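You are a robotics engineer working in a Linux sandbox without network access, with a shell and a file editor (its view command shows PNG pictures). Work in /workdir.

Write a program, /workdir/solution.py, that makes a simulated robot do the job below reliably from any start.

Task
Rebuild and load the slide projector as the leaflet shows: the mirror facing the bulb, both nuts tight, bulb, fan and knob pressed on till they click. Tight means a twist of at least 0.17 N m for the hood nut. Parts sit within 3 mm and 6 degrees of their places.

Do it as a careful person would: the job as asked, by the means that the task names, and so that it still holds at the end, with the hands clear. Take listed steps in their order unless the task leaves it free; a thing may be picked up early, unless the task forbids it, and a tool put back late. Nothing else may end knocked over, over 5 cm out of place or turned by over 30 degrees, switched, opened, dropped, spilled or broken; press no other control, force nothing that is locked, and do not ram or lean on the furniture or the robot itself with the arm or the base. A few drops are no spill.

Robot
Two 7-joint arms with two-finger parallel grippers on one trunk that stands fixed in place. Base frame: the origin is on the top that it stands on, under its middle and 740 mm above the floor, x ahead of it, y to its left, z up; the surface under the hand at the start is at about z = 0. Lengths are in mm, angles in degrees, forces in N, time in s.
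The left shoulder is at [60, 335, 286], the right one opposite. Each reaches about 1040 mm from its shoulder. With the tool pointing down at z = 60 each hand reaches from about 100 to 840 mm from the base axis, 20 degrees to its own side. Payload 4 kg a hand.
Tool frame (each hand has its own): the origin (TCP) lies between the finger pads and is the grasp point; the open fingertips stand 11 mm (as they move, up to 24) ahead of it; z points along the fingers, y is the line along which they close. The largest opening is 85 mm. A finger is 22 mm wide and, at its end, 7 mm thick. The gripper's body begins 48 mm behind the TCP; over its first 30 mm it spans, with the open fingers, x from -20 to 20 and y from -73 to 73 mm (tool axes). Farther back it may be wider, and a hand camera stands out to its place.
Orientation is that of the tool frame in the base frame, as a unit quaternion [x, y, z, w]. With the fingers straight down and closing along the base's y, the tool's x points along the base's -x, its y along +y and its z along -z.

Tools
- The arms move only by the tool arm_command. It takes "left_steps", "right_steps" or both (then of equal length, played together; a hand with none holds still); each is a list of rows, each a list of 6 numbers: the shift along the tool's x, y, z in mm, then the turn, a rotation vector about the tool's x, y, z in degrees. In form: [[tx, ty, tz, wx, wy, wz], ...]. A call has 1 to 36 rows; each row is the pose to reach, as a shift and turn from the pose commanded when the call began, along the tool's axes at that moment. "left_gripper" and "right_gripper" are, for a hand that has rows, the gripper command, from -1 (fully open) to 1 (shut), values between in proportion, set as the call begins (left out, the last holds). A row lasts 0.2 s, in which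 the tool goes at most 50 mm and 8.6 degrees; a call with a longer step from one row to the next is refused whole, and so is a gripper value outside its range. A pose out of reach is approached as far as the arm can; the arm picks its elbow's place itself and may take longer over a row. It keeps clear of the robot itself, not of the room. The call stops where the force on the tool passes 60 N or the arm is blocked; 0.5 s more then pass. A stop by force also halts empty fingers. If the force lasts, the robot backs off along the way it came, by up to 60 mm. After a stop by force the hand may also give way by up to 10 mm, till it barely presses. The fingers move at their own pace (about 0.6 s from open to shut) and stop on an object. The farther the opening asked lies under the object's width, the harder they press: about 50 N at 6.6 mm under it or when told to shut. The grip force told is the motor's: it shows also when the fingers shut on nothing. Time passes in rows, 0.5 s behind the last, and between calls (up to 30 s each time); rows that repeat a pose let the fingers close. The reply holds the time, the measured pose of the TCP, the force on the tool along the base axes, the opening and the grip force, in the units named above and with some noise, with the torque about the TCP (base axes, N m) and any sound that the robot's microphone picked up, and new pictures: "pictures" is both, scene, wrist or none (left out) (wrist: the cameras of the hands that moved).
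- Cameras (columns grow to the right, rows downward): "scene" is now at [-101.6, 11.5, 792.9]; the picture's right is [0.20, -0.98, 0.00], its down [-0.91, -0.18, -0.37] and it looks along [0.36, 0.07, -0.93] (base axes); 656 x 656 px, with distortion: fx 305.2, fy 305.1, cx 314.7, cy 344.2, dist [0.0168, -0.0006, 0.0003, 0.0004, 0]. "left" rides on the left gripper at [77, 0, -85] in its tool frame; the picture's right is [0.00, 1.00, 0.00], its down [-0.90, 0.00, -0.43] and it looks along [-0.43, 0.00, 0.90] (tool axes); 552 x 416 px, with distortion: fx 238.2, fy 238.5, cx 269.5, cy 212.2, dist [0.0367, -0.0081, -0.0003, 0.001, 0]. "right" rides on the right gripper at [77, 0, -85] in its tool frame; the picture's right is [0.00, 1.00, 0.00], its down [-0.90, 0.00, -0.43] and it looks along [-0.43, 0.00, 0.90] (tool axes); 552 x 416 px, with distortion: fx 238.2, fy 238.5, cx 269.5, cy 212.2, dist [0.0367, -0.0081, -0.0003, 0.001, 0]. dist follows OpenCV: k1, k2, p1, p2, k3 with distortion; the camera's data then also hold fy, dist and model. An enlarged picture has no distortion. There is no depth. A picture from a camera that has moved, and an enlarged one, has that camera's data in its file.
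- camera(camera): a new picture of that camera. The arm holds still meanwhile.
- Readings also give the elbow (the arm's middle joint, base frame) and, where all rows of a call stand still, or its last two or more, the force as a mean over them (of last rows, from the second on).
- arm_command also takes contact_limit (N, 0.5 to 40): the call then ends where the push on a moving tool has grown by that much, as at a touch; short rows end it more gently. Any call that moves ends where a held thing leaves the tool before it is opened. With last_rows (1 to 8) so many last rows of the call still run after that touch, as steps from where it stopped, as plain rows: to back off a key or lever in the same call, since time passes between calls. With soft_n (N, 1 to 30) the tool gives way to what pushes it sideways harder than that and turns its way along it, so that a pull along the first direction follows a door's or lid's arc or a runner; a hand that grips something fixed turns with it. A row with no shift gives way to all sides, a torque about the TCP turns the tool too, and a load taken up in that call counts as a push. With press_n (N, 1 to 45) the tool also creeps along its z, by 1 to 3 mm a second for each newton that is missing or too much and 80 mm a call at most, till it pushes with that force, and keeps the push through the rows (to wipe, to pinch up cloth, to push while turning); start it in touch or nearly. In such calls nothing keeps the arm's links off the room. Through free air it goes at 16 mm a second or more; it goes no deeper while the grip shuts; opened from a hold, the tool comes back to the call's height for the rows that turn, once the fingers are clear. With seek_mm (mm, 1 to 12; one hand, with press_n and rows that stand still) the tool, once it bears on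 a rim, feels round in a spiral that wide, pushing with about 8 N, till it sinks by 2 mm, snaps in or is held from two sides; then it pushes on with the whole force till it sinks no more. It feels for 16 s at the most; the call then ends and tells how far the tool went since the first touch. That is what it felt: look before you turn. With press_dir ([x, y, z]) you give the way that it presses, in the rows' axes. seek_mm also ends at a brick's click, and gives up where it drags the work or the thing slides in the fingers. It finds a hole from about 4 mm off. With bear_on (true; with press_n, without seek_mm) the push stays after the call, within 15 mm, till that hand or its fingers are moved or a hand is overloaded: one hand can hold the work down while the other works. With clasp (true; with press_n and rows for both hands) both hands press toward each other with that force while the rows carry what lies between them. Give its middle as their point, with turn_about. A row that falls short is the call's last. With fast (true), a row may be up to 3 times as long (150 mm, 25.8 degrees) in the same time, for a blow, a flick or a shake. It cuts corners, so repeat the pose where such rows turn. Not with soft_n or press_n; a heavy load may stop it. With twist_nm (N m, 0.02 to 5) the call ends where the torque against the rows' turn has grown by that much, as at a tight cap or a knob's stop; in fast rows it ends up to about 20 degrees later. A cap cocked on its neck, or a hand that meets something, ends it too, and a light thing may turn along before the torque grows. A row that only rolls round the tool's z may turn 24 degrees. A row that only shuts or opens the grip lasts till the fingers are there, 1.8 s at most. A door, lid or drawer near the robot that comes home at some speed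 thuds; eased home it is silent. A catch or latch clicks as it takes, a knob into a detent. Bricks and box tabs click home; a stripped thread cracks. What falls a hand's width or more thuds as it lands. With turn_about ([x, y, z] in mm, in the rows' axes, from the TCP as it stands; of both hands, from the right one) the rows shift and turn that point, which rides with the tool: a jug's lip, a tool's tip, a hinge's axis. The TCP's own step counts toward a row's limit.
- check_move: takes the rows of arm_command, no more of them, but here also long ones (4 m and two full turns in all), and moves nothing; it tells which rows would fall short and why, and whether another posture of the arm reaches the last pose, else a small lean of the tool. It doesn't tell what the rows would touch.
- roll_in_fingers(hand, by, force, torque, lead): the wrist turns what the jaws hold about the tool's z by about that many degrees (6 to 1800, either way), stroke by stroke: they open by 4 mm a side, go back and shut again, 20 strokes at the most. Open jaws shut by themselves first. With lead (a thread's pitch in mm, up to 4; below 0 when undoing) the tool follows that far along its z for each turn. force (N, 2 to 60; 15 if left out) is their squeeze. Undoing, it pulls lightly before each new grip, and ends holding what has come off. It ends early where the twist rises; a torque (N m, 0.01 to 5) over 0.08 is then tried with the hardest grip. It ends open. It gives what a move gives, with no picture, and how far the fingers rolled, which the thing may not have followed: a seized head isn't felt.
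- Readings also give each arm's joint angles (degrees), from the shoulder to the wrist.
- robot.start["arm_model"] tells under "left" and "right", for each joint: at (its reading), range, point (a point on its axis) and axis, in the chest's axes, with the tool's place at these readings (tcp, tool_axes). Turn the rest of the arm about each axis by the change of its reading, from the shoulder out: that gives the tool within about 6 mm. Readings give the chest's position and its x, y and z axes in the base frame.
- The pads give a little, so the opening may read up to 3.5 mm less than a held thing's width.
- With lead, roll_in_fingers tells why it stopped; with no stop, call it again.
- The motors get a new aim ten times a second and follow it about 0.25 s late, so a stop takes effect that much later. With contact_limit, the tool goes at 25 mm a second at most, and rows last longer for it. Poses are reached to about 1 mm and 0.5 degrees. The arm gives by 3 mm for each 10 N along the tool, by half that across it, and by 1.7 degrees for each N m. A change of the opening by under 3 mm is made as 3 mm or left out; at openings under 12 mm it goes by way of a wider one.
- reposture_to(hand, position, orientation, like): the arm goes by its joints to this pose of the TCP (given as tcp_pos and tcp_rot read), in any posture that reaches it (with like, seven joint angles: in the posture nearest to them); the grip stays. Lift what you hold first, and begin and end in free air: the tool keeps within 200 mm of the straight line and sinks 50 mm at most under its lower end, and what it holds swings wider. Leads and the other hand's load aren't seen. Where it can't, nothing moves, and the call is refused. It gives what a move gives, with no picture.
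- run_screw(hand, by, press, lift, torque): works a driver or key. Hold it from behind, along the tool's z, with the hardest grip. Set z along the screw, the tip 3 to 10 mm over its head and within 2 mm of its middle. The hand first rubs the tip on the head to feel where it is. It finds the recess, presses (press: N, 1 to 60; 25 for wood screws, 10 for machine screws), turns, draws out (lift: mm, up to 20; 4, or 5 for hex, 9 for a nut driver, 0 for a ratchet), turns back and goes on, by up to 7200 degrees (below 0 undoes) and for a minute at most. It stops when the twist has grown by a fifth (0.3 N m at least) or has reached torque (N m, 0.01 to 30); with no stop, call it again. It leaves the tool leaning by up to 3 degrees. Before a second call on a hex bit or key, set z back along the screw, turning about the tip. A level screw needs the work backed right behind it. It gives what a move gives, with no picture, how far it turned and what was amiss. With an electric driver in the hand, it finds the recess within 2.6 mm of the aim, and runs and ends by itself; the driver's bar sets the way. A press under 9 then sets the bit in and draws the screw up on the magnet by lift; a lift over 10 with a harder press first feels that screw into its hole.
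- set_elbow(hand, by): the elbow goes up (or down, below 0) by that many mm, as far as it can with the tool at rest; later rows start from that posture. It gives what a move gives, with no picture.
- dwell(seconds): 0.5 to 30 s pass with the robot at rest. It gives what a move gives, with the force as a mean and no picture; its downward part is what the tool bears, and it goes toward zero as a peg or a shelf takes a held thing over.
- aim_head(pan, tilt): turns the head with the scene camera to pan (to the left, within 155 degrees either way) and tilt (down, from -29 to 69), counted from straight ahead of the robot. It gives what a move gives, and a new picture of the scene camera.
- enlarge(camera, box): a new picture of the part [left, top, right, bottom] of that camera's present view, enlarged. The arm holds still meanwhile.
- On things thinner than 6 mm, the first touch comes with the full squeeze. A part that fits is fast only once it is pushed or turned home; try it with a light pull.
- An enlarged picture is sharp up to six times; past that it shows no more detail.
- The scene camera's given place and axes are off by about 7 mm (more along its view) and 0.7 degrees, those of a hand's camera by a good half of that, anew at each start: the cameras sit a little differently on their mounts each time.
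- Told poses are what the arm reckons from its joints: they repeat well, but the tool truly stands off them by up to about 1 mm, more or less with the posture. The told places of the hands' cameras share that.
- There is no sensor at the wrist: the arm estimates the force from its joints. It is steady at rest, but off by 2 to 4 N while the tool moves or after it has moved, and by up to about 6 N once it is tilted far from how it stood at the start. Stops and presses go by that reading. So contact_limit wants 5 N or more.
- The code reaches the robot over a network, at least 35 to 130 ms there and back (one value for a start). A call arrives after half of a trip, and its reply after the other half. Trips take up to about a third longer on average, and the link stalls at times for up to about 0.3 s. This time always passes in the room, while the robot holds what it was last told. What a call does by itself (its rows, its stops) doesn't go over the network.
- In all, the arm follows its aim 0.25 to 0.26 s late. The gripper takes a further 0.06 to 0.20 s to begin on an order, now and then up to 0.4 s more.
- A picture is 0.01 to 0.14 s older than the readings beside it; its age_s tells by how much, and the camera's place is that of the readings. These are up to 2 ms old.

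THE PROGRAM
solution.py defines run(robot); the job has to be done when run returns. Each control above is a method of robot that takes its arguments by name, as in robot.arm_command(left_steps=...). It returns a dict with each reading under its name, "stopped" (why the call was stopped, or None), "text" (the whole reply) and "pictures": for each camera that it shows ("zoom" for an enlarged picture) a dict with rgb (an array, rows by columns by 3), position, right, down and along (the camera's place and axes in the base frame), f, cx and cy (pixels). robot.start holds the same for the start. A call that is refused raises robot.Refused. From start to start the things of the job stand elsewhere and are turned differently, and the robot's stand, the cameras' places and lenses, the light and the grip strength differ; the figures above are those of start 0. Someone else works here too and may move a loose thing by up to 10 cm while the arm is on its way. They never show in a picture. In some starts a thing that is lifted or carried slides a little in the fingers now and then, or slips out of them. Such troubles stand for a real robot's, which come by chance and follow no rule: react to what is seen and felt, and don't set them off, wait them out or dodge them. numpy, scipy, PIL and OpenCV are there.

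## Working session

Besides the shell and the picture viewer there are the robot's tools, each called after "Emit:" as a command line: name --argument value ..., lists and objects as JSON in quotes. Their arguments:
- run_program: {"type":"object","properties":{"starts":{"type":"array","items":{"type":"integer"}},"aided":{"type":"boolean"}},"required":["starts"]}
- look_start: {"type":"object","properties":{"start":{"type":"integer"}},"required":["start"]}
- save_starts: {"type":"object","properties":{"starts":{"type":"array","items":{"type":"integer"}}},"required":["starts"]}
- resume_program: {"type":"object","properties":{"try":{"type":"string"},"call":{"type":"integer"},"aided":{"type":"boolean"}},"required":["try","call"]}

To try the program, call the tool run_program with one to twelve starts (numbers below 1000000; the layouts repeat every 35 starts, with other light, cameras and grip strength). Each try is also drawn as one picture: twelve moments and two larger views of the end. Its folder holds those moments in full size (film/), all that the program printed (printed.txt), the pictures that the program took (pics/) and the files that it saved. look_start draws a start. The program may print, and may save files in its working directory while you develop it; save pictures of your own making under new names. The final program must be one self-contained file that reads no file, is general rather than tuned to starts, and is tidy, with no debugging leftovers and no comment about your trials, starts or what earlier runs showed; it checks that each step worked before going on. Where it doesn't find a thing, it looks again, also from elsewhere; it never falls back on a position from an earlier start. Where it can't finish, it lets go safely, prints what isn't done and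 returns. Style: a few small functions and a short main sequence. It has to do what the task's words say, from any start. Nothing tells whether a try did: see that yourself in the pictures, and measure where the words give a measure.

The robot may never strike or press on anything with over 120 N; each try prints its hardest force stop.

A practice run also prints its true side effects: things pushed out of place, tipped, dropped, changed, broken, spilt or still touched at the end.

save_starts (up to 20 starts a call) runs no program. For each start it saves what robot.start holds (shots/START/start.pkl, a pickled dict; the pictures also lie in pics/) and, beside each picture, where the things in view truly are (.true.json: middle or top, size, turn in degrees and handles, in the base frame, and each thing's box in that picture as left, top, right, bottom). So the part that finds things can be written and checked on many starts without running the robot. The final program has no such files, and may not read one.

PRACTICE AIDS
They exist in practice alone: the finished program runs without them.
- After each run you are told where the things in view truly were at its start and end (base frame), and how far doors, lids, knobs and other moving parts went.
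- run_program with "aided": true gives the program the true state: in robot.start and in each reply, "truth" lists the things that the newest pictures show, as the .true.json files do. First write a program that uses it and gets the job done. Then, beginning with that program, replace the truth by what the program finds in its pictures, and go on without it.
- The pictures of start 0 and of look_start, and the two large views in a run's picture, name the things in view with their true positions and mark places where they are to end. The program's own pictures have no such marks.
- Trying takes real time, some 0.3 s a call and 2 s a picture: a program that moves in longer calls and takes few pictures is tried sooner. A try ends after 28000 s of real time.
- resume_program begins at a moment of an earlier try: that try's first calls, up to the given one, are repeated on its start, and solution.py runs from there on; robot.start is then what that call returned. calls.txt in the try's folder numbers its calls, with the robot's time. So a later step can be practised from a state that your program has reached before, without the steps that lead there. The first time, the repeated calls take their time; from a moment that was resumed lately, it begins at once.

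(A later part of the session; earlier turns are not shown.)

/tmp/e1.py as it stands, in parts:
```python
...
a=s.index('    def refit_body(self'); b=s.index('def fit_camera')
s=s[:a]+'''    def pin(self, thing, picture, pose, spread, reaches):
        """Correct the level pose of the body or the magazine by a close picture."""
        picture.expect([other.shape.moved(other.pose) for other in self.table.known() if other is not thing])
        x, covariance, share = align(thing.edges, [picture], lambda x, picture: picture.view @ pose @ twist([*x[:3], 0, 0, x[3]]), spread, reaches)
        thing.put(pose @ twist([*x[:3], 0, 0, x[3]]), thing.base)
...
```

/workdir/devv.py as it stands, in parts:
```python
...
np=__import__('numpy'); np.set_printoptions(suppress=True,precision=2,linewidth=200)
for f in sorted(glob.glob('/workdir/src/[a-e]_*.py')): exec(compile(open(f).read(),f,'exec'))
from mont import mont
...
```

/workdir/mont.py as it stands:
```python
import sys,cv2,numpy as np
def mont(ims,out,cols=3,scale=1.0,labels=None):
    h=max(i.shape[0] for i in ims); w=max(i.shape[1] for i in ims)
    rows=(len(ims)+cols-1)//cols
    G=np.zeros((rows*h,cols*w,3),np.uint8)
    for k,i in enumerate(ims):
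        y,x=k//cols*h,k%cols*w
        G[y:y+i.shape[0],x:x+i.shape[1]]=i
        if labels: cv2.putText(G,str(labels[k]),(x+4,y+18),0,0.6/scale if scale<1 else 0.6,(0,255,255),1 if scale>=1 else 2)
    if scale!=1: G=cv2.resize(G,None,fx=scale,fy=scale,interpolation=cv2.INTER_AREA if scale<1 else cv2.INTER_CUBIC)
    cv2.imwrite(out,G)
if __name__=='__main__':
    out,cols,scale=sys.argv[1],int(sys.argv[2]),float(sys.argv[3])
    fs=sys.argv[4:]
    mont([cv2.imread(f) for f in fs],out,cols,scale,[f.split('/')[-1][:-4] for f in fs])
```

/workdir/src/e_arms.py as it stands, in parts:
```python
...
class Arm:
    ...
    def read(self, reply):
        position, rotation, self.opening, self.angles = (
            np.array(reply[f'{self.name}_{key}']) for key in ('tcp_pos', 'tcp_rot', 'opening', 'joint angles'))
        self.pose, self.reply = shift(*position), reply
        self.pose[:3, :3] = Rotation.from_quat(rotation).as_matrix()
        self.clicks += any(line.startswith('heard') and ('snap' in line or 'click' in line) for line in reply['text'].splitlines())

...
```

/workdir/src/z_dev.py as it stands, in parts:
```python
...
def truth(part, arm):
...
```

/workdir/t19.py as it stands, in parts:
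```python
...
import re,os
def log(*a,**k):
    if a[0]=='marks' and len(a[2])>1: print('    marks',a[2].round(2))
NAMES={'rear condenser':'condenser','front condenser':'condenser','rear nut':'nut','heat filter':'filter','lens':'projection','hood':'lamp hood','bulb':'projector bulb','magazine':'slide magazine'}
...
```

```bash
cd /workdir; python3 - <<'E'
s=open('devv.py').read()
s=s.replace("for f in sorted(glob.glob('/workdir/src/[a-e]_*.py'))","HOOKS={}\ndef log(*a,**k):\n    if a[0] in HOOKS: HOOKS[a[0]](*a[1:],**k)\ndef truth(*a): pass\nfor f in sorted(glob.glob('/workdir/src/[a-f]_*.py'))")
open('devv.py','w').write(s)
s=open('t19.py').read()
s=s.replace("""def log(*a,**k):
    if a[0]=='marks' and len(a[2])>1: print('    marks',a[2].round(2))""","""HOOKS['marks']=lambda n,r: r.any() and print('    marks',r.round(2))""")
open('t19.py','w').write(s)
E
export OMP_NUM_THREADS=1; (python3 t19.py 45 > tmp/a.txt 2>&1 & python3 t19.py 46,40 > tmp/b.txt 2>&1; wait); cat tmp/a.txt tmp/b.txt
```

```text
    marks [0.37 0.43 0.36 0.43 0.34 0.44 0.34 0.43]
45 mirror 1.08 2.2s [364. 237.  24.] [ 1.8 -2.   0.5] tilt 1 8 
45 rear_condenser 1.40 2.0s [390. 327.   6.] [-1.1 -0.3  0.5] tilt 90 90 
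45 heat_filter 1.34 2.2s [408. 268.   7.] [-0.6  0.7  0.6] tilt 90 90 
45 front_condenser 0.99 2.1s [308. 248.  -3.] [ -0.7  -2.3 -11.5] tilt 98 90 
45 fan 1.24 2.5s [447. 149.  16.] [-0.8  0.4  0.8] tilt 127 127 
45 bulb 1.27 2.9s [140.  17.   9.] [ 0.1  1.3 -0.1] tilt 92 90 
45 rear_nut 0.95 2.4s [371.  69.  45.] [371.2  69.   45.2] tilt 89 None 
45 knob 1.27 2.0s [ 373. -107.    9.] [ 373.  -106.8    9.3] tilt 1 None 
45 lens 1.17 2.2s [ 275. -229.   23.] [-0.8 -0.1 -0.5] tilt 85 8 
    marks [-0.02 -0.02  0.17  0.16  0.8   0.8   0.35  0.36]
45 white_slide 1.20 2.2s [244.  13.  41.] [-0.9  0.6 -0.7] tilt 89 90 
    marks [0.04 0.04 0.3  0.28 0.78 0.78 0.34 0.35]
45 yellow_slide 1.08 2.2s [275.  91.  41.] [-0.6  0.7 -0.6] tilt 90 90 
    marks [0.29 0.3  0.06 0.06 0.28 0.28 0.69 0.68]
45 green_slide 0.83 2.1s [315.  81.  54.] [-0.1  0.7 -0.2] tilt 75 76 
45 magazine 0.54 2.6s [  58. -321.   40.] [-144.    85.4   27.3] tilt 134 0 
45 hood 0.69 2.9s [493. 349.  34.] [ 2.9 -1.1 -5.8] tilt 146 0 
    marks [0.64 0.3  0.64 0.3  0.64 0.3  0.64 0.3 ]
46 mirror 1.39 2.3s [232. 290.   3.] [ 0.6  0.5 -0.1] tilt 91 90 
46 rear_condenser 1.11 1.8s [244. 348.  29.] [ 0.4  0.1 -0.3] tilt 0 0 optics rack
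46 heat_filter 1.37 2.2s [266. 396.  43.] [ 0.5  0.1 -0.1] tilt 0 0 
46 front_condenser 1.10 1.9s [264. 441.  43.] [0.3 0.4 0. ] tilt 1 0 
46 knob 0.72 2.3s [481. -74.  13.] [480.8 -73.6  12.9] tilt 152 None 
46 lens 1.15 2.5s [450.  50.  21.] [ 1.1  1.3 -2.4] tilt 85 30 
    marks [ 0.43  0.42  0.18  0.18 -0.04 -0.05  0.15  0.15]
46 white_slide 1.48 1.8s [253. -68.  23.] [ 0.3  1.4 -1.9] tilt 90 90 
    marks [0.29 0.29 0.2  0.21 0.05 0.04 0.28 0.28]
46 blue_slide 1.00 2.2s [ 303. -205.   31.] [ 2.3 -1.3 -1.6] tilt 8 6 
    marks [ 0.36  0.36  0.23  0.23 -0.16 -0.14  0.16  0.13]
46 yellow_slide 1.30 2.0s [ 222. -136.   -1.] [-0.   2.2 -3.1] tilt 90 90 
    marks [0.27 0.27 0.22 0.22 0.1  0.11 0.21 0.21]
46 green_slide 1.17 2.0s [ 309. -235.   29.] [-0.2 -0.9 -2.5] tilt 0 1 slide rack
46 magazine 1.22 2.7s [ 507. -282.   11.] [ 2.8 -0.3 -1.7] tilt 2 0 
    marks [0.29 0.16]
46 hood 1.22 2.9s [545. 367.  40.] [ 0.5  0.6 -0.2] tilt 0 0 
    marks [0.58 0.24 0.57 0.25 0.58 0.25 0.58 0.24]
40 mirror 1.26 2.1s [248. 377.  29.] [ 0.2  0.6 -0.3] tilt 0 0 optics rack
40 rear_condenser 0.64 1.7s [513. 304.  21.] [170.3 166.6 -49.6] tilt 111 0 
40 heat_filter 1.34 2.0s [262. 410.  29.] [ 0.6  0.1 -0.4] tilt 0 0 optics rack
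40 front_condenser 0.27 1.8s [291. -98.   7.] [  12.8 -219.4  -40.4] tilt 94 91 
40 bulb 1.07 2.9s [291. 164.   8.] [ 1.7 -0.7 -0.6] tilt 91 90 
40 knob 0.84 2.3s [244. 115.  53.] [244.4 115.1  53.2] tilt 156 None 
40 lens 1.28 2.5s [ 396. -413.   24.] [-1.6 -1.2  1. ] tilt 85 36 
```

```bash
cd /workdir; ls; wc -l src/*.py
```

```text
__pycache__
ba.py
bodyP.pkl
build.py
calib.pkl
devv.py
dm
ed.py
eng.py
fitbody.py
fitparts.py
gt.pkl
kin.py
lg
lib0.py
mkstates.py
mont.py
pics
runs
shots
sm
solution.py
src
src_old
start0
t1.py
t10.py
t11.py
t12.py
t13.py
t14.py
t15.py
t16.py
t17.py
t18.py
t19.py
t2.py
t3.py
t4.py
t5.py
t6.py
t7.py
t8.py
t9.py
tmp
views2.pkl
x1.py
x2.py
x3.py
   95 src/a_geo.py
  206 src/b_shapes.py
  263 src/c_vision.py
  285 src/d_things.py
  148 src/e_arms.py
  374 src/f_job.py
   24 src/g_main.py
   93 src/z_dev.py
 1488 total
```

```bash
cd /workdir; cat src/a_geo.py src/b_shapes.py
```

```text
"""Rebuild and load the slide projector. Lengths are in mm, angles in degrees, poses 4 x 4 matrices."""
import itertools
from collections import Counter
from contextlib import suppress
from functools import cached_property, lru_cache

import cv2
import numpy as np
from numpy.linalg import inv, norm
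from scipy.ndimage import maximum_filter1d
from scipy.optimize import linear_sum_assignment
from scipy.spatial.transform import Rotation


class Trouble(Exception):
    """A step did not go as planned; things names those that may not be where they were thought to be."""

    def __init__(self, text, *things):
        super().__init__(text)
        self.things = things


# ---------------------------------------------------------------- poses

def shift(x=0, y=0, z=0):
    T = np.eye(4)
    T[:3, 3] = x, y, z
    return T


def twist(v):
    """The pose with shift v[:3] and rotation vector v[3:]."""
    T = shift(*v[:3])
    T[:3, :3] = cv2.Rodrigues(np.radians(np.array(v[3:], float)))[0]
    return T


def untwist(T):
    return np.r_[T[:3, 3], Rotation.from_matrix(T[:3, :3]).as_rotvec(degrees=True)]


def turn(x=0, y=0, z=0):
    return twist([0, 0, 0, x, y, z])


def at(point, T=np.eye(4)):
    """The orientation of T, placed at point."""
    T = T.copy()
    T[:3, 3] = point
    return T


def apply(T, points):
    return np.asarray(points) @ T[:3, :3].T + T[:3, 3]


def down(yaw=0, tilt=0):
    """The tool pointing down, turned by yaw and leaning by tilt about its closing line."""
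    return turn(z=yaw) @ turn(y=180 + tilt)


UPPER_ARM, FOREARM, HAND = 421, 314.4, 309.5


def shoulder(side):
    return np.array([60, 335 * side, 286])


def wrist(side, T):
    """The way from the shoulder to the wrist for the tool at T."""
    return T[:3, 3] - HAND * T[:3, 2] - shoulder(side)


def arm_angles(way, tip):
    """Heading, lift and bend of an arm, elbow up, that puts the point tip of its forearm at way from the shoulder."""
    out, length = np.sqrt(max(way[0] ** 2 + way[1] ** 2 - tip[1] ** 2, 1)), np.hypot(tip[0], tip[2])
    span = np.clip(np.hypot(out, way[2]), abs(UPPER_ARM - length) + 1, UPPER_ARM + length - 1)
    return np.degrees([np.arctan2(way[1], way[0]) - np.arctan2(tip[1], out),
                       np.arctan2(out, way[2]) - np.arccos((UPPER_ARM ** 2 + span ** 2 - length ** 2) / (2 * UPPER_ARM * span)),
                       np.arccos((span ** 2 - UPPER_ARM ** 2 - length ** 2) / (2 * UPPER_ARM * length)) - np.arctan2(tip[0], tip[2])])


def joints(side, T):
    """The joint angles that reach T with the elbow up."""
    heading, lift, bend = arm_angles(wrist(side, T), (0, 0, FOREARM))
    R = turn(y=-lift - bend) @ turn(z=-heading) @ T
    a, b, c = np.degrees([np.arctan2(R[1, 2], R[0, 2]), np.arccos(np.clip(R[2, 2], -1, 1)), np.arctan2(-R[2, 1], R[2, 0])])
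    return np.array([-side * heading, lift, 0, bend, side * a, b, side * c])


def tool_at(side, point, q):
    """The tool's pose at point, or as near as the arm gets, when the three joints of the wrist stand at q."""
    hand = shift(z=FOREARM) @ turn(z=side * q[0]) @ turn(y=q[1]) @ turn(z=side * q[2] + 180) @ shift(z=HAND)
    heading, lift, bend = arm_angles(point - shoulder(side), hand[:3, 3])
    return shift(*shoulder(side)) @ turn(z=heading) @ turn(y=lift) @ shift(z=UPPER_ARM) @ turn(y=np.clip(bend, 15, 143)) @ hand


# ---------------------------------------------------------------- shapes

class Shape:
    """Painted quads, with the edges between them and the normals on both sides of each edge."""

    def __init__(self, *arrays):
        self.quads, self.normals, self.paints, self.edges, self.sides, self.marked = self.arrays = arrays

    def __add__(self, other):
        return union([self, other])

    def moved(self, T):
        R = T[:3, :3].T
        return Shape(apply(T, self.quads), self.normals @ R, self.paints, apply(T, self.edges), self.sides @ R, self.marked)

    @cached_property
    def corners(self):
        """The outermost points."""
        points = self.quads.reshape(-1, 3)
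        return np.unique(points[(points @ np.transpose(list(itertools.product((-1, 0, 1), repeat=3)))).argmax(0)], axis=0)

    def painted(self, paint):
        return Shape(self.quads, self.normals, np.full(len(self.paints), paint), *self.arrays[3:])

    def scatter(self, count=None, gap=None):
        """Points spread over the surface, with their normals and paints."""
        a, b, c, d = self.quads.transpose(1, 0, 2)
        area = np.cumsum(norm(np.cross(c - a, d - b), axis=1) / 2)
        count = count or int(area[-1] / gap ** 2)
        face = np.searchsorted(area, (np.arange(count) + .5) / count * area[-1])
        u, v = (np.arange(count) * [[.7548777], [.5698403]] % 1)[..., None]
        points = (a[face] * (1 - u) + b[face] * u) * (1 - v) + (d[face] * (1 - u) + c[face] * u) * v
        return points, self.normals[face], self.paints[face]


def union(shapes):
    return Shape(*map(np.concatenate, zip(*(shape.arrays for shape in shapes))))


def skin(rings, paints):
    """The surface over a stack of rings of points, with one paint or one for each band."""
    rings = np.array(rings, float)
    ahead = np.roll(rings, -1, 1)
    quads = np.stack([rings[:-1], ahead[:-1], ahead[1:], rings[1:]], 2)
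    N = np.cross(quads[:, :, 2] - quads[:, :, 0], quads[:, :, 3] - quads[:, :, 1])
    N /= norm(N, axis=2, keepdims=True)
    paints = np.broadcast_to(np.array(paints.split())[:, None], N.shape[:2])
    edges = np.r_[np.stack([rings[:-1], rings[1:]], 2), np.stack([rings, ahead], 2)]
    sides = np.r_[np.stack([np.roll(N, 1, 1), N], 2), np.stack([np.r_[N[:1], N], np.r_[N, N[-1:]]], 2)]
    marked = (sides[:, :, 0] * sides[:, :, 1]).sum(2) < .8
    marked[len(N):] |= np.r_[paints, [[''] * N.shape[1]]] != np.r_[[[''] * N.shape[1]], paints]
    real = norm(edges[:, :, 0] - edges[:, :, 1], axis=2) > 1e-3
    return Shape(quads.reshape(-1, 4, 3), N.reshape(-1, 3), paints.ravel(), edges[real], sides[real], marked[real])


def circle(n):
    angles = np.arange(n) * 2 * np.pi / n
    return np.c_[np.cos(angles), np.sin(angles)]


def lathe(profile, paints, n=32):
    """A body of revolution about z; the profile of (radius, height) runs up the outside."""
    return skin([np.c_[r * circle(n), [z] * n] for r, z in profile], paints)


def slab(x, y, profile, paints):
    """Like lathe, for a rectangle of half sizes x and y; the profile gives (inset, height)."""
    return skin([np.c_[SQUARE * np.maximum([x - inset, y - inset], 0) * (inset < 99), [z] * 4] for inset, z in profile], paints)


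def block(x0, x1, y0, y1, z0, z1, paint):
    return slab((x1 - x0) / 2, (y1 - y0) / 2, [(99, z0), (0, z0), (0, z1), (99, z1)], paint).moved(shift((x0 + x1) / 2, (y0 + y1) / 2))


def ridge(x0, x1, y0, y1, z0, z1, bevels, paint):
    """A block without a bottom, whose top is bevelled at its (x0, x1, y0, y1) sides."""
    foot = np.array([x0, x1, y0, y1], float)
    top = foot + np.multiply(bevels, [1, -1, 1, -1])
    levels = (foot, z0), (foot, z1 - 1.6 * max(bevels)), (top, z1), (np.repeat([x0 + x1, y0 + y1], 2) / 2, z1)
    return skin([np.c_[r[[1, 0, 0, 1]], r[[3, 3, 2, 2]], [z] * 4] for r, z in levels], paint)


def twice(shape):
    return shape + shape.moved(turn(z=180))


def tray(length, width, height, slots, gap, paint):
    """Side walls and the dividers between slots, for a rack or the magazine."""
    ends = np.r_[-length, np.repeat(slots, 2) + np.tile([-gap, gap], len(slots)), length].reshape(-1, 2)
    dividers = union(ridge(a, b, 3 - width, width - 3, 0, height, (2, 2, 0, 0), paint) for a, b in ends)
    return dividers + twice(ridge(-length, length, width - 3, width, 0, height, (0, 0, 1.8, 0), paint))


def plate(thickness, rim, window, paint):
    """A frame that stands across x; its rim and its window are rings of points."""
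    rings = [np.c_[[side * thickness / 2] * len(ring), ring] for side in (-1, 1) for ring in [0 * window, window, rim][::-side]]
    return skin(rings, f'any {paint} {paint} {paint} any')


def disc(radius, paint):
    return lathe([(radius, 0), (0, 0)], paint, 24)


def patch(x, y, paint):
    return slab(x, y, [(0, 0), (99, 0)], paint)


SQUARE = np.array([[1, 1], [-1, 1], [-1, -1], [1, -1]])
ALONG_X = turn(y=90)
AXIS = 40
FAN_SHAFT, SOCKET, KNOB_SHAFT, FRAME = (-116, AXIS), (-49, AXIS), (99, -55), (-36, -56)
STUDS = (-135, 74), (15, 3)
OPTIC_SLOTS = -77, -21, 3, 27
SLIDE_SLOTS = np.arange(-45, 46, 18)

SHAFT = lathe([(8, 40), (8, 44), (3, 44), (3, 54), (2, 55), (0, 55)], 'grey grey steel steel steel', 20)
POSTS = twice(ridge(-6.43, 6.43, 23.5, 26.57, 40, 60, (0, 0, 1.2, 0), 'steel')
              + ridge(3.35, 6.43, 19.5, 23.5, 40, 60, (1.2, 0, 0, 0), 'steel')
              + ridge(-6.43, -3.35, 19.5, 23.5, 40, 60, (0, 1.2, 0, 0), 'steel'))
BASE = slab(150, 95, [(0, 1), (0, 36.5), (.9, 38.7), (2.2, 39.7), (4, 40), (99, 40)], 'beige')
FITTINGS = union([
    SHAFT.moved(shift(*FAN_SHAFT)), SHAFT.moved(shift(*KNOB_SHAFT)),
    lathe([(11, 40), (11, 48), (6.25, 48), (6.25, 40), (0, 40)], 'white white any any').moved(shift(*SOCKET)),
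    *(POSTS.moved(shift(x, AXIS)) for x in OPTIC_SLOTS),
    *(lathe([(2.8, 40), (2.8, 114), (2, 115), (0, 115)], 'steel', 16).moved(shift(*stud)) for stud in STUDS),
    block(49, 55, 10, 22, 40, 94, 'grey'), block(49, 55, 58, 70, 40, 94, 'grey'),
    block(49, 55, 22, 58, 79, 94, 'grey'), block(49, 55, 22, 58, 40, 51, 'grey'),
    lathe([(20.45, 73.1), (25.2, 73.1), (25.2, 109.2), (20.45, 109.2), (20.45, 73.1)], 'grey').moved(shift(0, AXIS, 65) @ ALONG_X),
    slab(59.8, 33.2, [(0, 40), (0, 48), (2.5, 48), (4, 46.5), (4, 40)], 'grey').moved(shift(*FRAME))])

FAN = lathe([(0, 0), (22, 0), (22, 3), (8, 3), (8, 31), (7, 32), (0, 32)], 'orange') + union(
    block(8, 21.5, -.7, .7, 3, 15, 'orange').moved(turn(z=45 * i)) for i in range(8))
BULB = lathe([(0, 0), (4, 0), (6, 2), (6, 14), (9, 18), (9, 42), (7, 46), (0, 46)], 'steel steel steel cream cream cream cream')
KNOB = lathe([(0, 0), (14, 0), (14, 16.5), (12.5, 18), (10, 18), (0, 18)], 'black black black black steel')
NUT = lathe([(3.3, 0), (7, 0), (7, 4), (12.3, 4), (12.3, 14), (3.3, 14), (3.3, 0)], 'brass brass brass brass brass any')
LENS = lathe([(0, -35), (18.5, -35), (20, -33.5), (20, 9), (23.45, 9), (23.45, 34), (22.45, 35), (17.8, 35), (0, 35)],
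             'steel steel steel black black black black any')
HOOD_HOLES = union(disc(3.8, 'black').moved(shift(*hole, 62.05)) for hole in ((-81.5, 34), (68.5, -37)))
HOOD = union([
    block(-94.75, 94.75, -47.1, 47.1, 59, 62, 'grey'), block(-94.75, -91.75, -44.1, 44.1, 0, 59, 'grey'),
    block(-94.75, 94.75, 44.1, 47.1, 0, 59, 'grey'), block(-94.75, 94.75, -47.1, -44.1, 0, 59, 'grey'),
    slab(30, 12, [(0, 62), (0, 80), (99, 80)], 'any white'),
    *(patch(1.75, 8.4, 'black').moved(shift(6.75 * i - 23.6, 0, 80.05)) for i in range(8)),
    HOOD_HOLES])
MAGAZINE = tray(55, 28.55, 25.7, SLIDE_SLOTS, 1.9, 'pale') + union(
    patch(3.5, 25.5, 'black').moved(shift(x, 0, 25)) for x in SLIDE_SLOTS)
SLIDES = {colour: plate(3, SQUARE * 25, SQUARE * [18, 12], colour) for colour in ('white', 'blue', 'yellow', 'green', 'red', 'orange')}
LANDSCAPE = twice(union(patch(1.5, 15, paint).moved(shift(1.5, 0, z) @ ALONG_X) for paint, z in (('sky', 9), ('hill', -9))))
MIRROR, FILTER, CONDENSER = (plate(6, 23 * circle(24) / abs(circle(24)).max(1, keepdims=True), 18 * circle(24), colour)
                             for colour in ('red', 'green', 'black'))
MIRROR_FACES = disc(15, 'shine').moved(ALONG_X @ shift(z=3)) + disc(15, 'black').moved(turn(y=-90) @ shift(z=3))
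SLIDE_RACK_SLOTS, OPTIC_RACK_SLOTS = np.arange(-80, 81, 32), np.arange(-54, 55, 36)
SLIDE_RACK = tray(93.7, 28.5, 20, SLIDE_RACK_SLOTS, 1.9, 'wood')
OPTIC_RACK = tray(73.5, 26.5, 20, OPTIC_RACK_SLOTS, 3.4, 'wood')
STAND = lathe([(22, 0), (22, 5), (12, 5), (12, 14), (6, 14), (0, 14)], 'wood wood wood wood any')
CRADLE = block(-30.7, 30.7, -23.7, 23.7, 0, 4, 'wood') + union(block(-30.7, 5, y, y + 8, 4, 14, 'wood') for y in (-23.7, 15.7))
LEAFLET = slab(1.5, 212, [(0, z) for z in np.linspace(0, 302, 16)], 'paper').moved(turn(y=30)) + block(3, 200, -212, 212, 0, 2, 'paper')
MAST = -25, 0
TRUNK = union([lathe([(50, 0), (50, 75), (0, 75)], 'any', 16), block(-60, 45, -30, 30, 75, 130, 'any'),
               lathe([(25, 130), (25, 700)], 'any', 8).moved(shift(*MAST)),
               *(lathe([(48, 0), (52, 330), (0, 330)], 'any', 16).moved(shift(60, y)) for y in (-335, 335))])


def fingertip(opening):
    """How far the fingers end ahead of the TCP."""
    return np.interp(opening, [0, 25, 45, 60, 75, 85], [24, 24, 22, 19, 15, 11])


def hand_boxes(opening):
    """Boxes round the fingers, gripper, camera and wrist in the tool frame, as x0, x1, y0, y1, z0, z1."""
    h, tip = opening / 2, fingertip(opening)
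    finger = [(-11, 11, h, h + 7, tip - 38, tip), (-7.5, 7.5, h + 7, h + 13, tip - 40, tip - 6),
              (-18, 18, h, h + 31, tip - 55, tip - 38), (-20, 20, 0, 62 + h / 3, -90, tip - 47)]
    return np.array(finger + [(a, b, -d, -c, e, f) for a, b, c, d, e, f in finger]
                    + [(-46, 46, -46, 46, -350, -85), (-57, 98, -18, 18, -117, -80), (0, 80, -45, 45, -165, -135)])


@lru_cache
def hand_points(opening):
    """Points all over the hand in the tool frame, close-set on the fingers."""
    boxes = [block(*box, 'any') for box in hand_boxes(opening)]
    return np.vstack([np.r_[box.corners, box.scatter(gap=2.5 if box.corners[:, 2].max() > -22 else 7)[0]] for box in boxes])


class Relief:
    """How high a shape stands over the table, in cells of 1 mm, with margins of several widths round it."""
    CORNER, SIZE, MARGINS = (-300, -1000), (1300, 2000), (0, 1, 3, 8, 15)

    def __init__(self, shape):
        heights = np.zeros(self.SIZE[::-1], np.float32)
        tops = shape.quads[..., 2].max(1)
        for i in np.argsort(tops):
            cv2.fillConvexPoly(heights, np.int32((shape.quads[i, :, :2] - self.CORNER) * 16), float(tops[i]), shift=4)
        self.heights = {margin: cv2.dilate(heights, cv2.getStructuringElement(cv2.MORPH_ELLIPSE, (2 * margin + 1,) * 2))
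                        for margin in self.MARGINS}

    def cells(self, points):
        return tuple(np.clip(points[:, :2] - self.CORNER + .5, 0, np.subtract(self.SIZE, 1)).astype(int).T[::-1])

    def under(self, points, margin):
        return self.heights[margin][self.cells(points)]

    def clearance(self, points, margin):
        return (points[:, 2] - self.under(points, margin)).min()
```

```bash
cd /workdir; cat src/c_vision.py
```

```text
# ---------------------------------------------------------------- pictures

CAMERA = shift(77, 0, -85) @ turn(y=-25.55) @ turn(z=90)
RANDOM = np.random.default_rng(0)
PAINTS = {  # mean and spread of brightness, warmth and greenness, counted from the blue mat's
    'any': (0, 99, 0, 99, 0, 99), 'mat': (-.1, .5, 0, .1, 0, .04),
    'beige': (.15, .4, .5, .06, .03, .03), 'paper': (.2, .6, .45, .08, .02, .04),
    'grey': (-.35, .35, .31, .06, -.01, .03), 'pale': (0, .3, .32, .06, 0, .03), 'black': (-1.1, .45, .35, .2, -.01, .05),
    'white': (.3, .45, .44, .12, 0, .04), 'cream': (.5, .3, .47, .08, .03, .03), 'steel': (.25, .55, .37, .12, 0, .03),
    'wood': (-.4, .45, 1, .17, .04, .05), 'brass': (0, .8, 1.3, .55, .3, .14), 'orange': (-.5, .6, 1.8, .35, .03, .1),
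    'green': (-.6, .6, .45, .25, .38, .16), 'red': (-.6, .6, 1.35, .25, -.28, .12),
    'blue': (-.5, .6, -.4, .25, -.08, .08), 'yellow': (-.2, .6, 1.7, .35, .42, .14), 'glare': (.85, .3, .45, .2, .05, .08),
    'sky': (-.1, .6, -.1, .3, 0, .08), 'hill': (-1.2, .6, .6, .3, .2, .15), 'shine': (0, 99, 0, 99, 0, 99)}


def paint_numbers(paints):
    return np.array([list(PAINTS).index(paint) for paint in paints], int)


def tones(rgb):
    """Brightness, warmth and greenness of colours."""
    return np.log(rgb + 6) @ np.float32([[1 / 3, 1, -.5], [1 / 3, 0, 1], [1 / 3, -1, -.5]])


def mat_tone(pictures):
    """The tone of the mat, the bluest thing in pictures of the table."""
    seen = np.vstack([tones(picture.rgb[::8, ::8]).reshape(-1, 3) for picture in pictures])
    return np.median(seen[seen[:, 1] < np.percentile(seen[:, 1], 35)], 0)


class Picture:
    """An enlarged picture of a hand camera, with the state of the hand that carried it."""

    def __init__(self, data, arm):
        self.arm, self.f, self.centre = arm, data['f'], np.array([data['cx'], data['cy']])
        self.rgb = cv2.GaussianBlur(data['rgb'].astype(np.float32), (0, 0), .8)
        axes = np.eye(4)
        axes[:3, :3] = Rotation.from_matrix(np.transpose([data['right'], data['down'], data['along']])).as_matrix()
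        self.tool = at(arm.pose[:3, 3], axes @ inv(CAMERA))
        self.fingers = union(block(*box, 'any') for box in hand_boxes(arm.opening)[[0, 1, 2, 4, 5, 6]] + [-1, 1] * 3)
        self.expect([])

    @property
    def view(self):
        """From the base frame to the camera's."""
        return inv(self.tool @ self.arm.eye)

    @cached_property
    def fits(self):
        """How well each paint fits each pixel, from 0 to 1."""
        seen = tones(self.rgb) - self.arm.mat
        fits = {name: np.exp(-np.square((seen - np.float32(paint[::2])) / np.float32(paint[1::2])) @ np.float32([.3] * 3))
                for name, paint in PAINTS.items()}
        fits['brass'], fits['shine'] = np.maximum(fits['brass'], .8 * fits['glare']), 1 - fits['black']
        return np.array(list(fits.values()), np.float16)

    def fit(self, paints):
        return np.float32(self.fits[paint_numbers(paints)].max(0))

    def explained(self, row, column):
        return self.fits[self.paint[row, column], row, column]

    def surprise(self, paints, blur):
        """How much better than what was expected these paints fit round each pixel."""
        better = self.fit(paints) - np.take_along_axis(self.fits, self.paint[None], 0)[0]
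        return cv2.GaussianBlur(np.maximum(better, 0), (0, 0), blur)

    def pixels(self, points):
        return points[..., :2] / np.maximum(points[..., 2:], 1) * self.f + self.centre

    def inside(self, pixels):
        height, width = self.rgb.shape[:2]
        return (pixels[..., 0] > 2) & (pixels[..., 1] > 2) & (pixels[..., 0] < width - 3) & (pixels[..., 1] < height - 3)

    def lookup(self, points):
        """The rows and columns of points in the camera's frame, and whether they are in free sight."""
        pixels = self.pixels(points)
        inside = self.inside(pixels)
        column, row = np.moveaxis((pixels * inside[..., None] + .5).astype(int), -1, 0)
        return row, column, inside & (points[..., 2] < self.depth[row, column] + 2)

    def expect(self, shapes):
        """Draw the depth and the paint that the fingers and these shapes in the base frame should show."""
        size = np.array(self.rgb.shape[1::-1])
        self.depth, self.paint = np.full(size[::-1], 1e4, np.float32), np.zeros(size[::-1], int)
        seen = union([self.fingers.moved(self.tool), *shapes]).moved(self.view)
        corners, distance = self.pixels(seen.quads), (seen.normals * seen.quads[:, 0]).sum(1)
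        low, high = np.clip(corners.min(1), 0, size).astype(int), np.clip(corners.max(1) + 2, 0, size).astype(int)
        for i in np.flatnonzero((distance < -.1) & (high > low).all(1) & (seen.quads[..., 2].min(1) > 5)):
            area = np.s_[low[i, 1]:high[i, 1], low[i, 0]:high[i, 0]]
            row, column = np.ogrid[area]
            slope = seen.normals[i] @ [[1, 0, -self.centre[0]], [0, 1, -self.centre[1]], [0, 0, self.f]]
            depth = distance[i] * self.f / np.minimum(slope[0] * column + slope[1] * row + slope[2], -1e-6)
            mask = cv2.fillConvexPoly(np.zeros(depth.shape, np.uint8), np.int32((corners[i] - low[i]) * 16), 1, shift=4)
            mask = (mask > 0) & (depth < self.depth[area])
            self.depth[area][mask], self.paint[area][mask] = depth[mask], list(PAINTS).index(seen.paints[i])


def hidden(points, shape):
    """Which points the shape hides from a camera at the origin."""
    depth = (shape.normals * shape.quads[:, 0]).sum(1)
    quads, normals, depth = shape.quads[depth < 0], shape.normals[depth < 0], depth[depth < 0]
    behind = (1 - depth / np.minimum(points @ normals.T, -1e-9)) * norm(points, axis=1)[:, None] > .4
    for i in range(4):
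        behind &= points @ np.cross(quads[:, i], quads[:, i - 3]).T <= 1e-7
    return behind.any(1)


def outline(picture, shape, T):
    """Points on the edges of shape that show when it is at T in the camera's frame, and the normals there."""
    seen = shape.moved(T)
    front = (seen.sides * seen.edges[:, :1]).sum(2) < 0
    shows = (front[:, 0] != front[:, 1]) | (front[:, 0] & shape.marked)
    edges = seen.edges[shows & (seen.edges[:, :, 2].min(1) > 20)]
    ends = picture.pixels(edges)
    run = ends[:, 1] - ends[:, 0]
    length = np.r_[0, np.cumsum(norm(run, axis=1))]
    marks = np.arange(2, length[-1], 5)
    edge = np.searchsorted(length, marks) - 1
    share = ((marks - length[edge]) / np.diff(length)[edge])[:, None]
    points = edges[edge, 0] * (1 - share) + edges[edge, 1] * share
    keep = np.flatnonzero(picture.lookup(points)[2])
    keep = keep[~hidden(points[keep], seen)]
    run = run[edge[keep]]
    return apply(inv(T), points[keep]), run[:, ::-1] * [1, -1] / norm(run, axis=1, keepdims=True)


def nearest_edges(picture, pixels, across, reach):
    """How far across from each pixel the picture has an edge, and how clear that edge is."""
    steps = np.arange(-reach - 1.5, reach + 1.6, .5)
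    line = pixels[:, None] + across[:, None] * steps[:, None]
    along = across[:, None, ::-1] * [1.5, -1.5]
    colours = sum(cv2.remap(picture.rgb, (line + k * along).astype(np.float32), None, cv2.INTER_LINEAR,
                            borderMode=cv2.BORDER_REPLICATE) for k in (-1, 0, 1)) / 3
    slope = norm(colours[:, 4:] - colours[:, :-4], axis=2)
    before, here, after = slope[:, :-2], slope[:, 1:-1], slope[:, 2:]
    merit = (here > before) * (here >= after) * np.sqrt(here) * np.exp(-(steps[3:-3] / reach) ** 2)
    best = np.arange(len(pixels)), merit.argmax(1)
    offset = steps[3:-3][best[1]] + .25 * (before - after)[best] / np.minimum((before - 2 * here + after)[best], -1e-6)
    return offset, np.clip((here[best] - 5) / 12, 0, 1) * (merit[best] > 0)


def align(shape, pictures, place, spread, reaches):
    """Fit the edges of shape to the pictures.

    place(x, picture) is the shape's pose in the camera's frame, for parameters x that lie within about
    spread of zero. reaches are the distances in mm to look for edges, round by round. Gives x, its
    covariance and the share of the outline that was found.
    """
    x, prior = np.zeros(len(spread)), np.diag(1. / np.square(spread))
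    for reach in reaches:
        rows = []
        for picture in pictures:
            points, across = outline(picture, shape, place(x, picture))
            if len(points):
                seen = apply(place(x, picture), points)
                pixels = picture.pixels(seen)
                span = np.clip(reach * picture.f / np.median(seen[:, 2]), 2, 30)
                slopes = [((picture.pixels(apply(place(x + step, picture), points)) - pixels) * across).sum(1) * 1e3
                          for step in np.eye(len(x)) * 1e-3]
                rows.append(np.c_[(*slopes, *nearest_edges(picture, pixels, across, span), [span] * len(points))])
        if not rows:
            return x, inv(prior), 0
        rows = np.vstack(rows)
        J, (offset, clear, span), step = rows[:, :-3], rows[:, -3:].T, 0 * x
        for k in range(8):
            weight = clear / (1 + ((offset - J @ step) / (span * (.25 + .5 ** (k + 1)))) ** 2) ** 2 / 4
            certainty = J.T @ (J * weight[:, None]) + prior
            step = np.linalg.solve(certainty, J.T @ (weight * offset) - prior @ x)
        x = x + step
    return x, inv(certainty), (clear * (abs(offset - J @ step) < span / 2)).sum() / (len(clear) + 8)


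def likeness(shape, poses, pictures, count, exact=False):
    """For each pose, how much better the shape there explains the pictures' colours than what was expected."""
    points, normals, paints = shape.scatter(count)
    points, normals, paints = (a[paints != 'any'] for a in (np.float32(points), np.float32(normals), paints))
    paints = paint_numbers(paints)
    gain, weight = np.zeros((2, len(poses)))
    for picture in pictures:
        T = np.float32(picture.view @ poses)
        near = np.flatnonzero(picture.inside(picture.pixels(T[:, :3, :3] @ points.mean(0) + T[:, :3, 3])) | (len(T) < 999))
        R = T[near, :3, :3].transpose(0, 2, 1)
        seen = points @ R + T[near, None, :3, 3]
        row, column, free = picture.lookup(seen)
        if exact:
            free &= [~hidden(S, shape.moved(U)) for S, U in zip(seen, T)]
        facing = np.maximum(-(normals @ R * seen).sum(2) / seen[..., 2], 0) * free
        better = (picture.fits[paints, row, column] - picture.explained(row, column)) * (picture.paint[row, column] > 0)
        gain[near] += (facing * better).sum(1)
        weight[near] += facing.sum(1)
    return gain / (weight + .05 * len(points))


def spill(shape, poses, pictures):
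    """For each pose, how much of what lies just outside the shape's outline is not as expected."""
    compass = np.array([(np.cos(a), np.sin(a)) for a in np.arange(.1, 6.3, np.pi / 6)])
    odd, total = np.zeros((2, len(poses)))
    for picture in pictures:
        T = picture.view @ poses
        seen = shape.corners @ T[:, :3, :3].transpose(0, 2, 1) + T[:, None, :3, 3]
        rim = np.take_along_axis(seen, (picture.pixels(seen) @ compass.T).argmax(1)[..., None], 1)
        row, column, free = picture.lookup(rim + np.c_[compass * 4, [0] * len(compass)])
        odd += (free * (1 - picture.explained(row, column))).sum(1)
        total += free.sum(1)
    return (odd + 1) / (total + 2)


def jitter(poses, middle, spread):
    """The poses, shifted and turned at random about the shape's middle along the base's axes."""
    steps = RANDOM.normal(size=(len(poses), 6)) * spread
    R = Rotation.from_rotvec(steps[:, 3:], degrees=True).as_matrix() @ poses[:, :3, :3]
    poses = poses.copy()
    poses[:, :3, 3] += steps[:, :3] + (poses[:, :3, :3] - R) @ middle
    poses[:, :3, :3] = R
    return poses


def distinct(poses, rating, middle, gap, count):
    """The best poses, leaving out near copies of better ones."""
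    places, best, left = poses[:, :3, :3] @ middle + poses[:, :3, 3], [], np.argsort(-rating)
    while len(left) and len(best) < count:
        best.append(left[0])
        turned = norm(poses[left, :3, :3] - poses[left[0], :3, :3], axis=(1, 2)) > 1
        left = left[turned | (norm(places[left] - places[left[0]], axis=1) > gap)]
    return poses[best]


def search(shape, seeds, pictures, spread):
    """The likeliest few poses of shape, bred from the seeds by steps of about spread."""
    middle = shape.corners.mean(0)
    for count, keep in ((16, 15000), (80, 900)):
        if len(seeds) > keep:
            parts = np.array_split(seeds, len(seeds) // 9999 + 1)
            seeds = seeds[np.argsort(-np.concatenate([likeness(shape, part, pictures, count) for part in parts]))[:keep]]

    def rate(poses):
        return likeness(shape, poses, pictures, 400) - spill(shape, poses, pictures) / 2

    poses = distinct(seeds, rate(seeds), middle, 4 * spread[0], 10)
    for scale in (1, 1, .6, .6, .3, .3, .15):
        brood = jitter(np.repeat(poses, 30, 0), middle, np.multiply(spread, scale))
        brood[::30] = poses
        rating = rate(brood).reshape(-1, 30)
        poses = brood[np.arange(0, len(brood), 30) + rating.argmax(1)]
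    return distinct(poses, rating.max(1), middle, 2 * spread[0], 4)


def vote(points, pictures, measure):
    """What the image measure(picture) tells of each point, on the whole, in the pictures that show it."""
    total, count = np.zeros((2, *points.shape[:-1]))
    for picture in pictures:
        row, column, free = picture.lookup(apply(picture.view, points))
        total += free * measure(picture)[row, column]
        count += free
    return total / (count + .5)


def grid(low, high, step, z=0):
    x, y = np.meshgrid(np.arange(low[0], high[0], step), np.arange(low[1], high[1], step), indexing='ij')
    return np.stack([x, y, np.full(x.shape, z)], -1)
```

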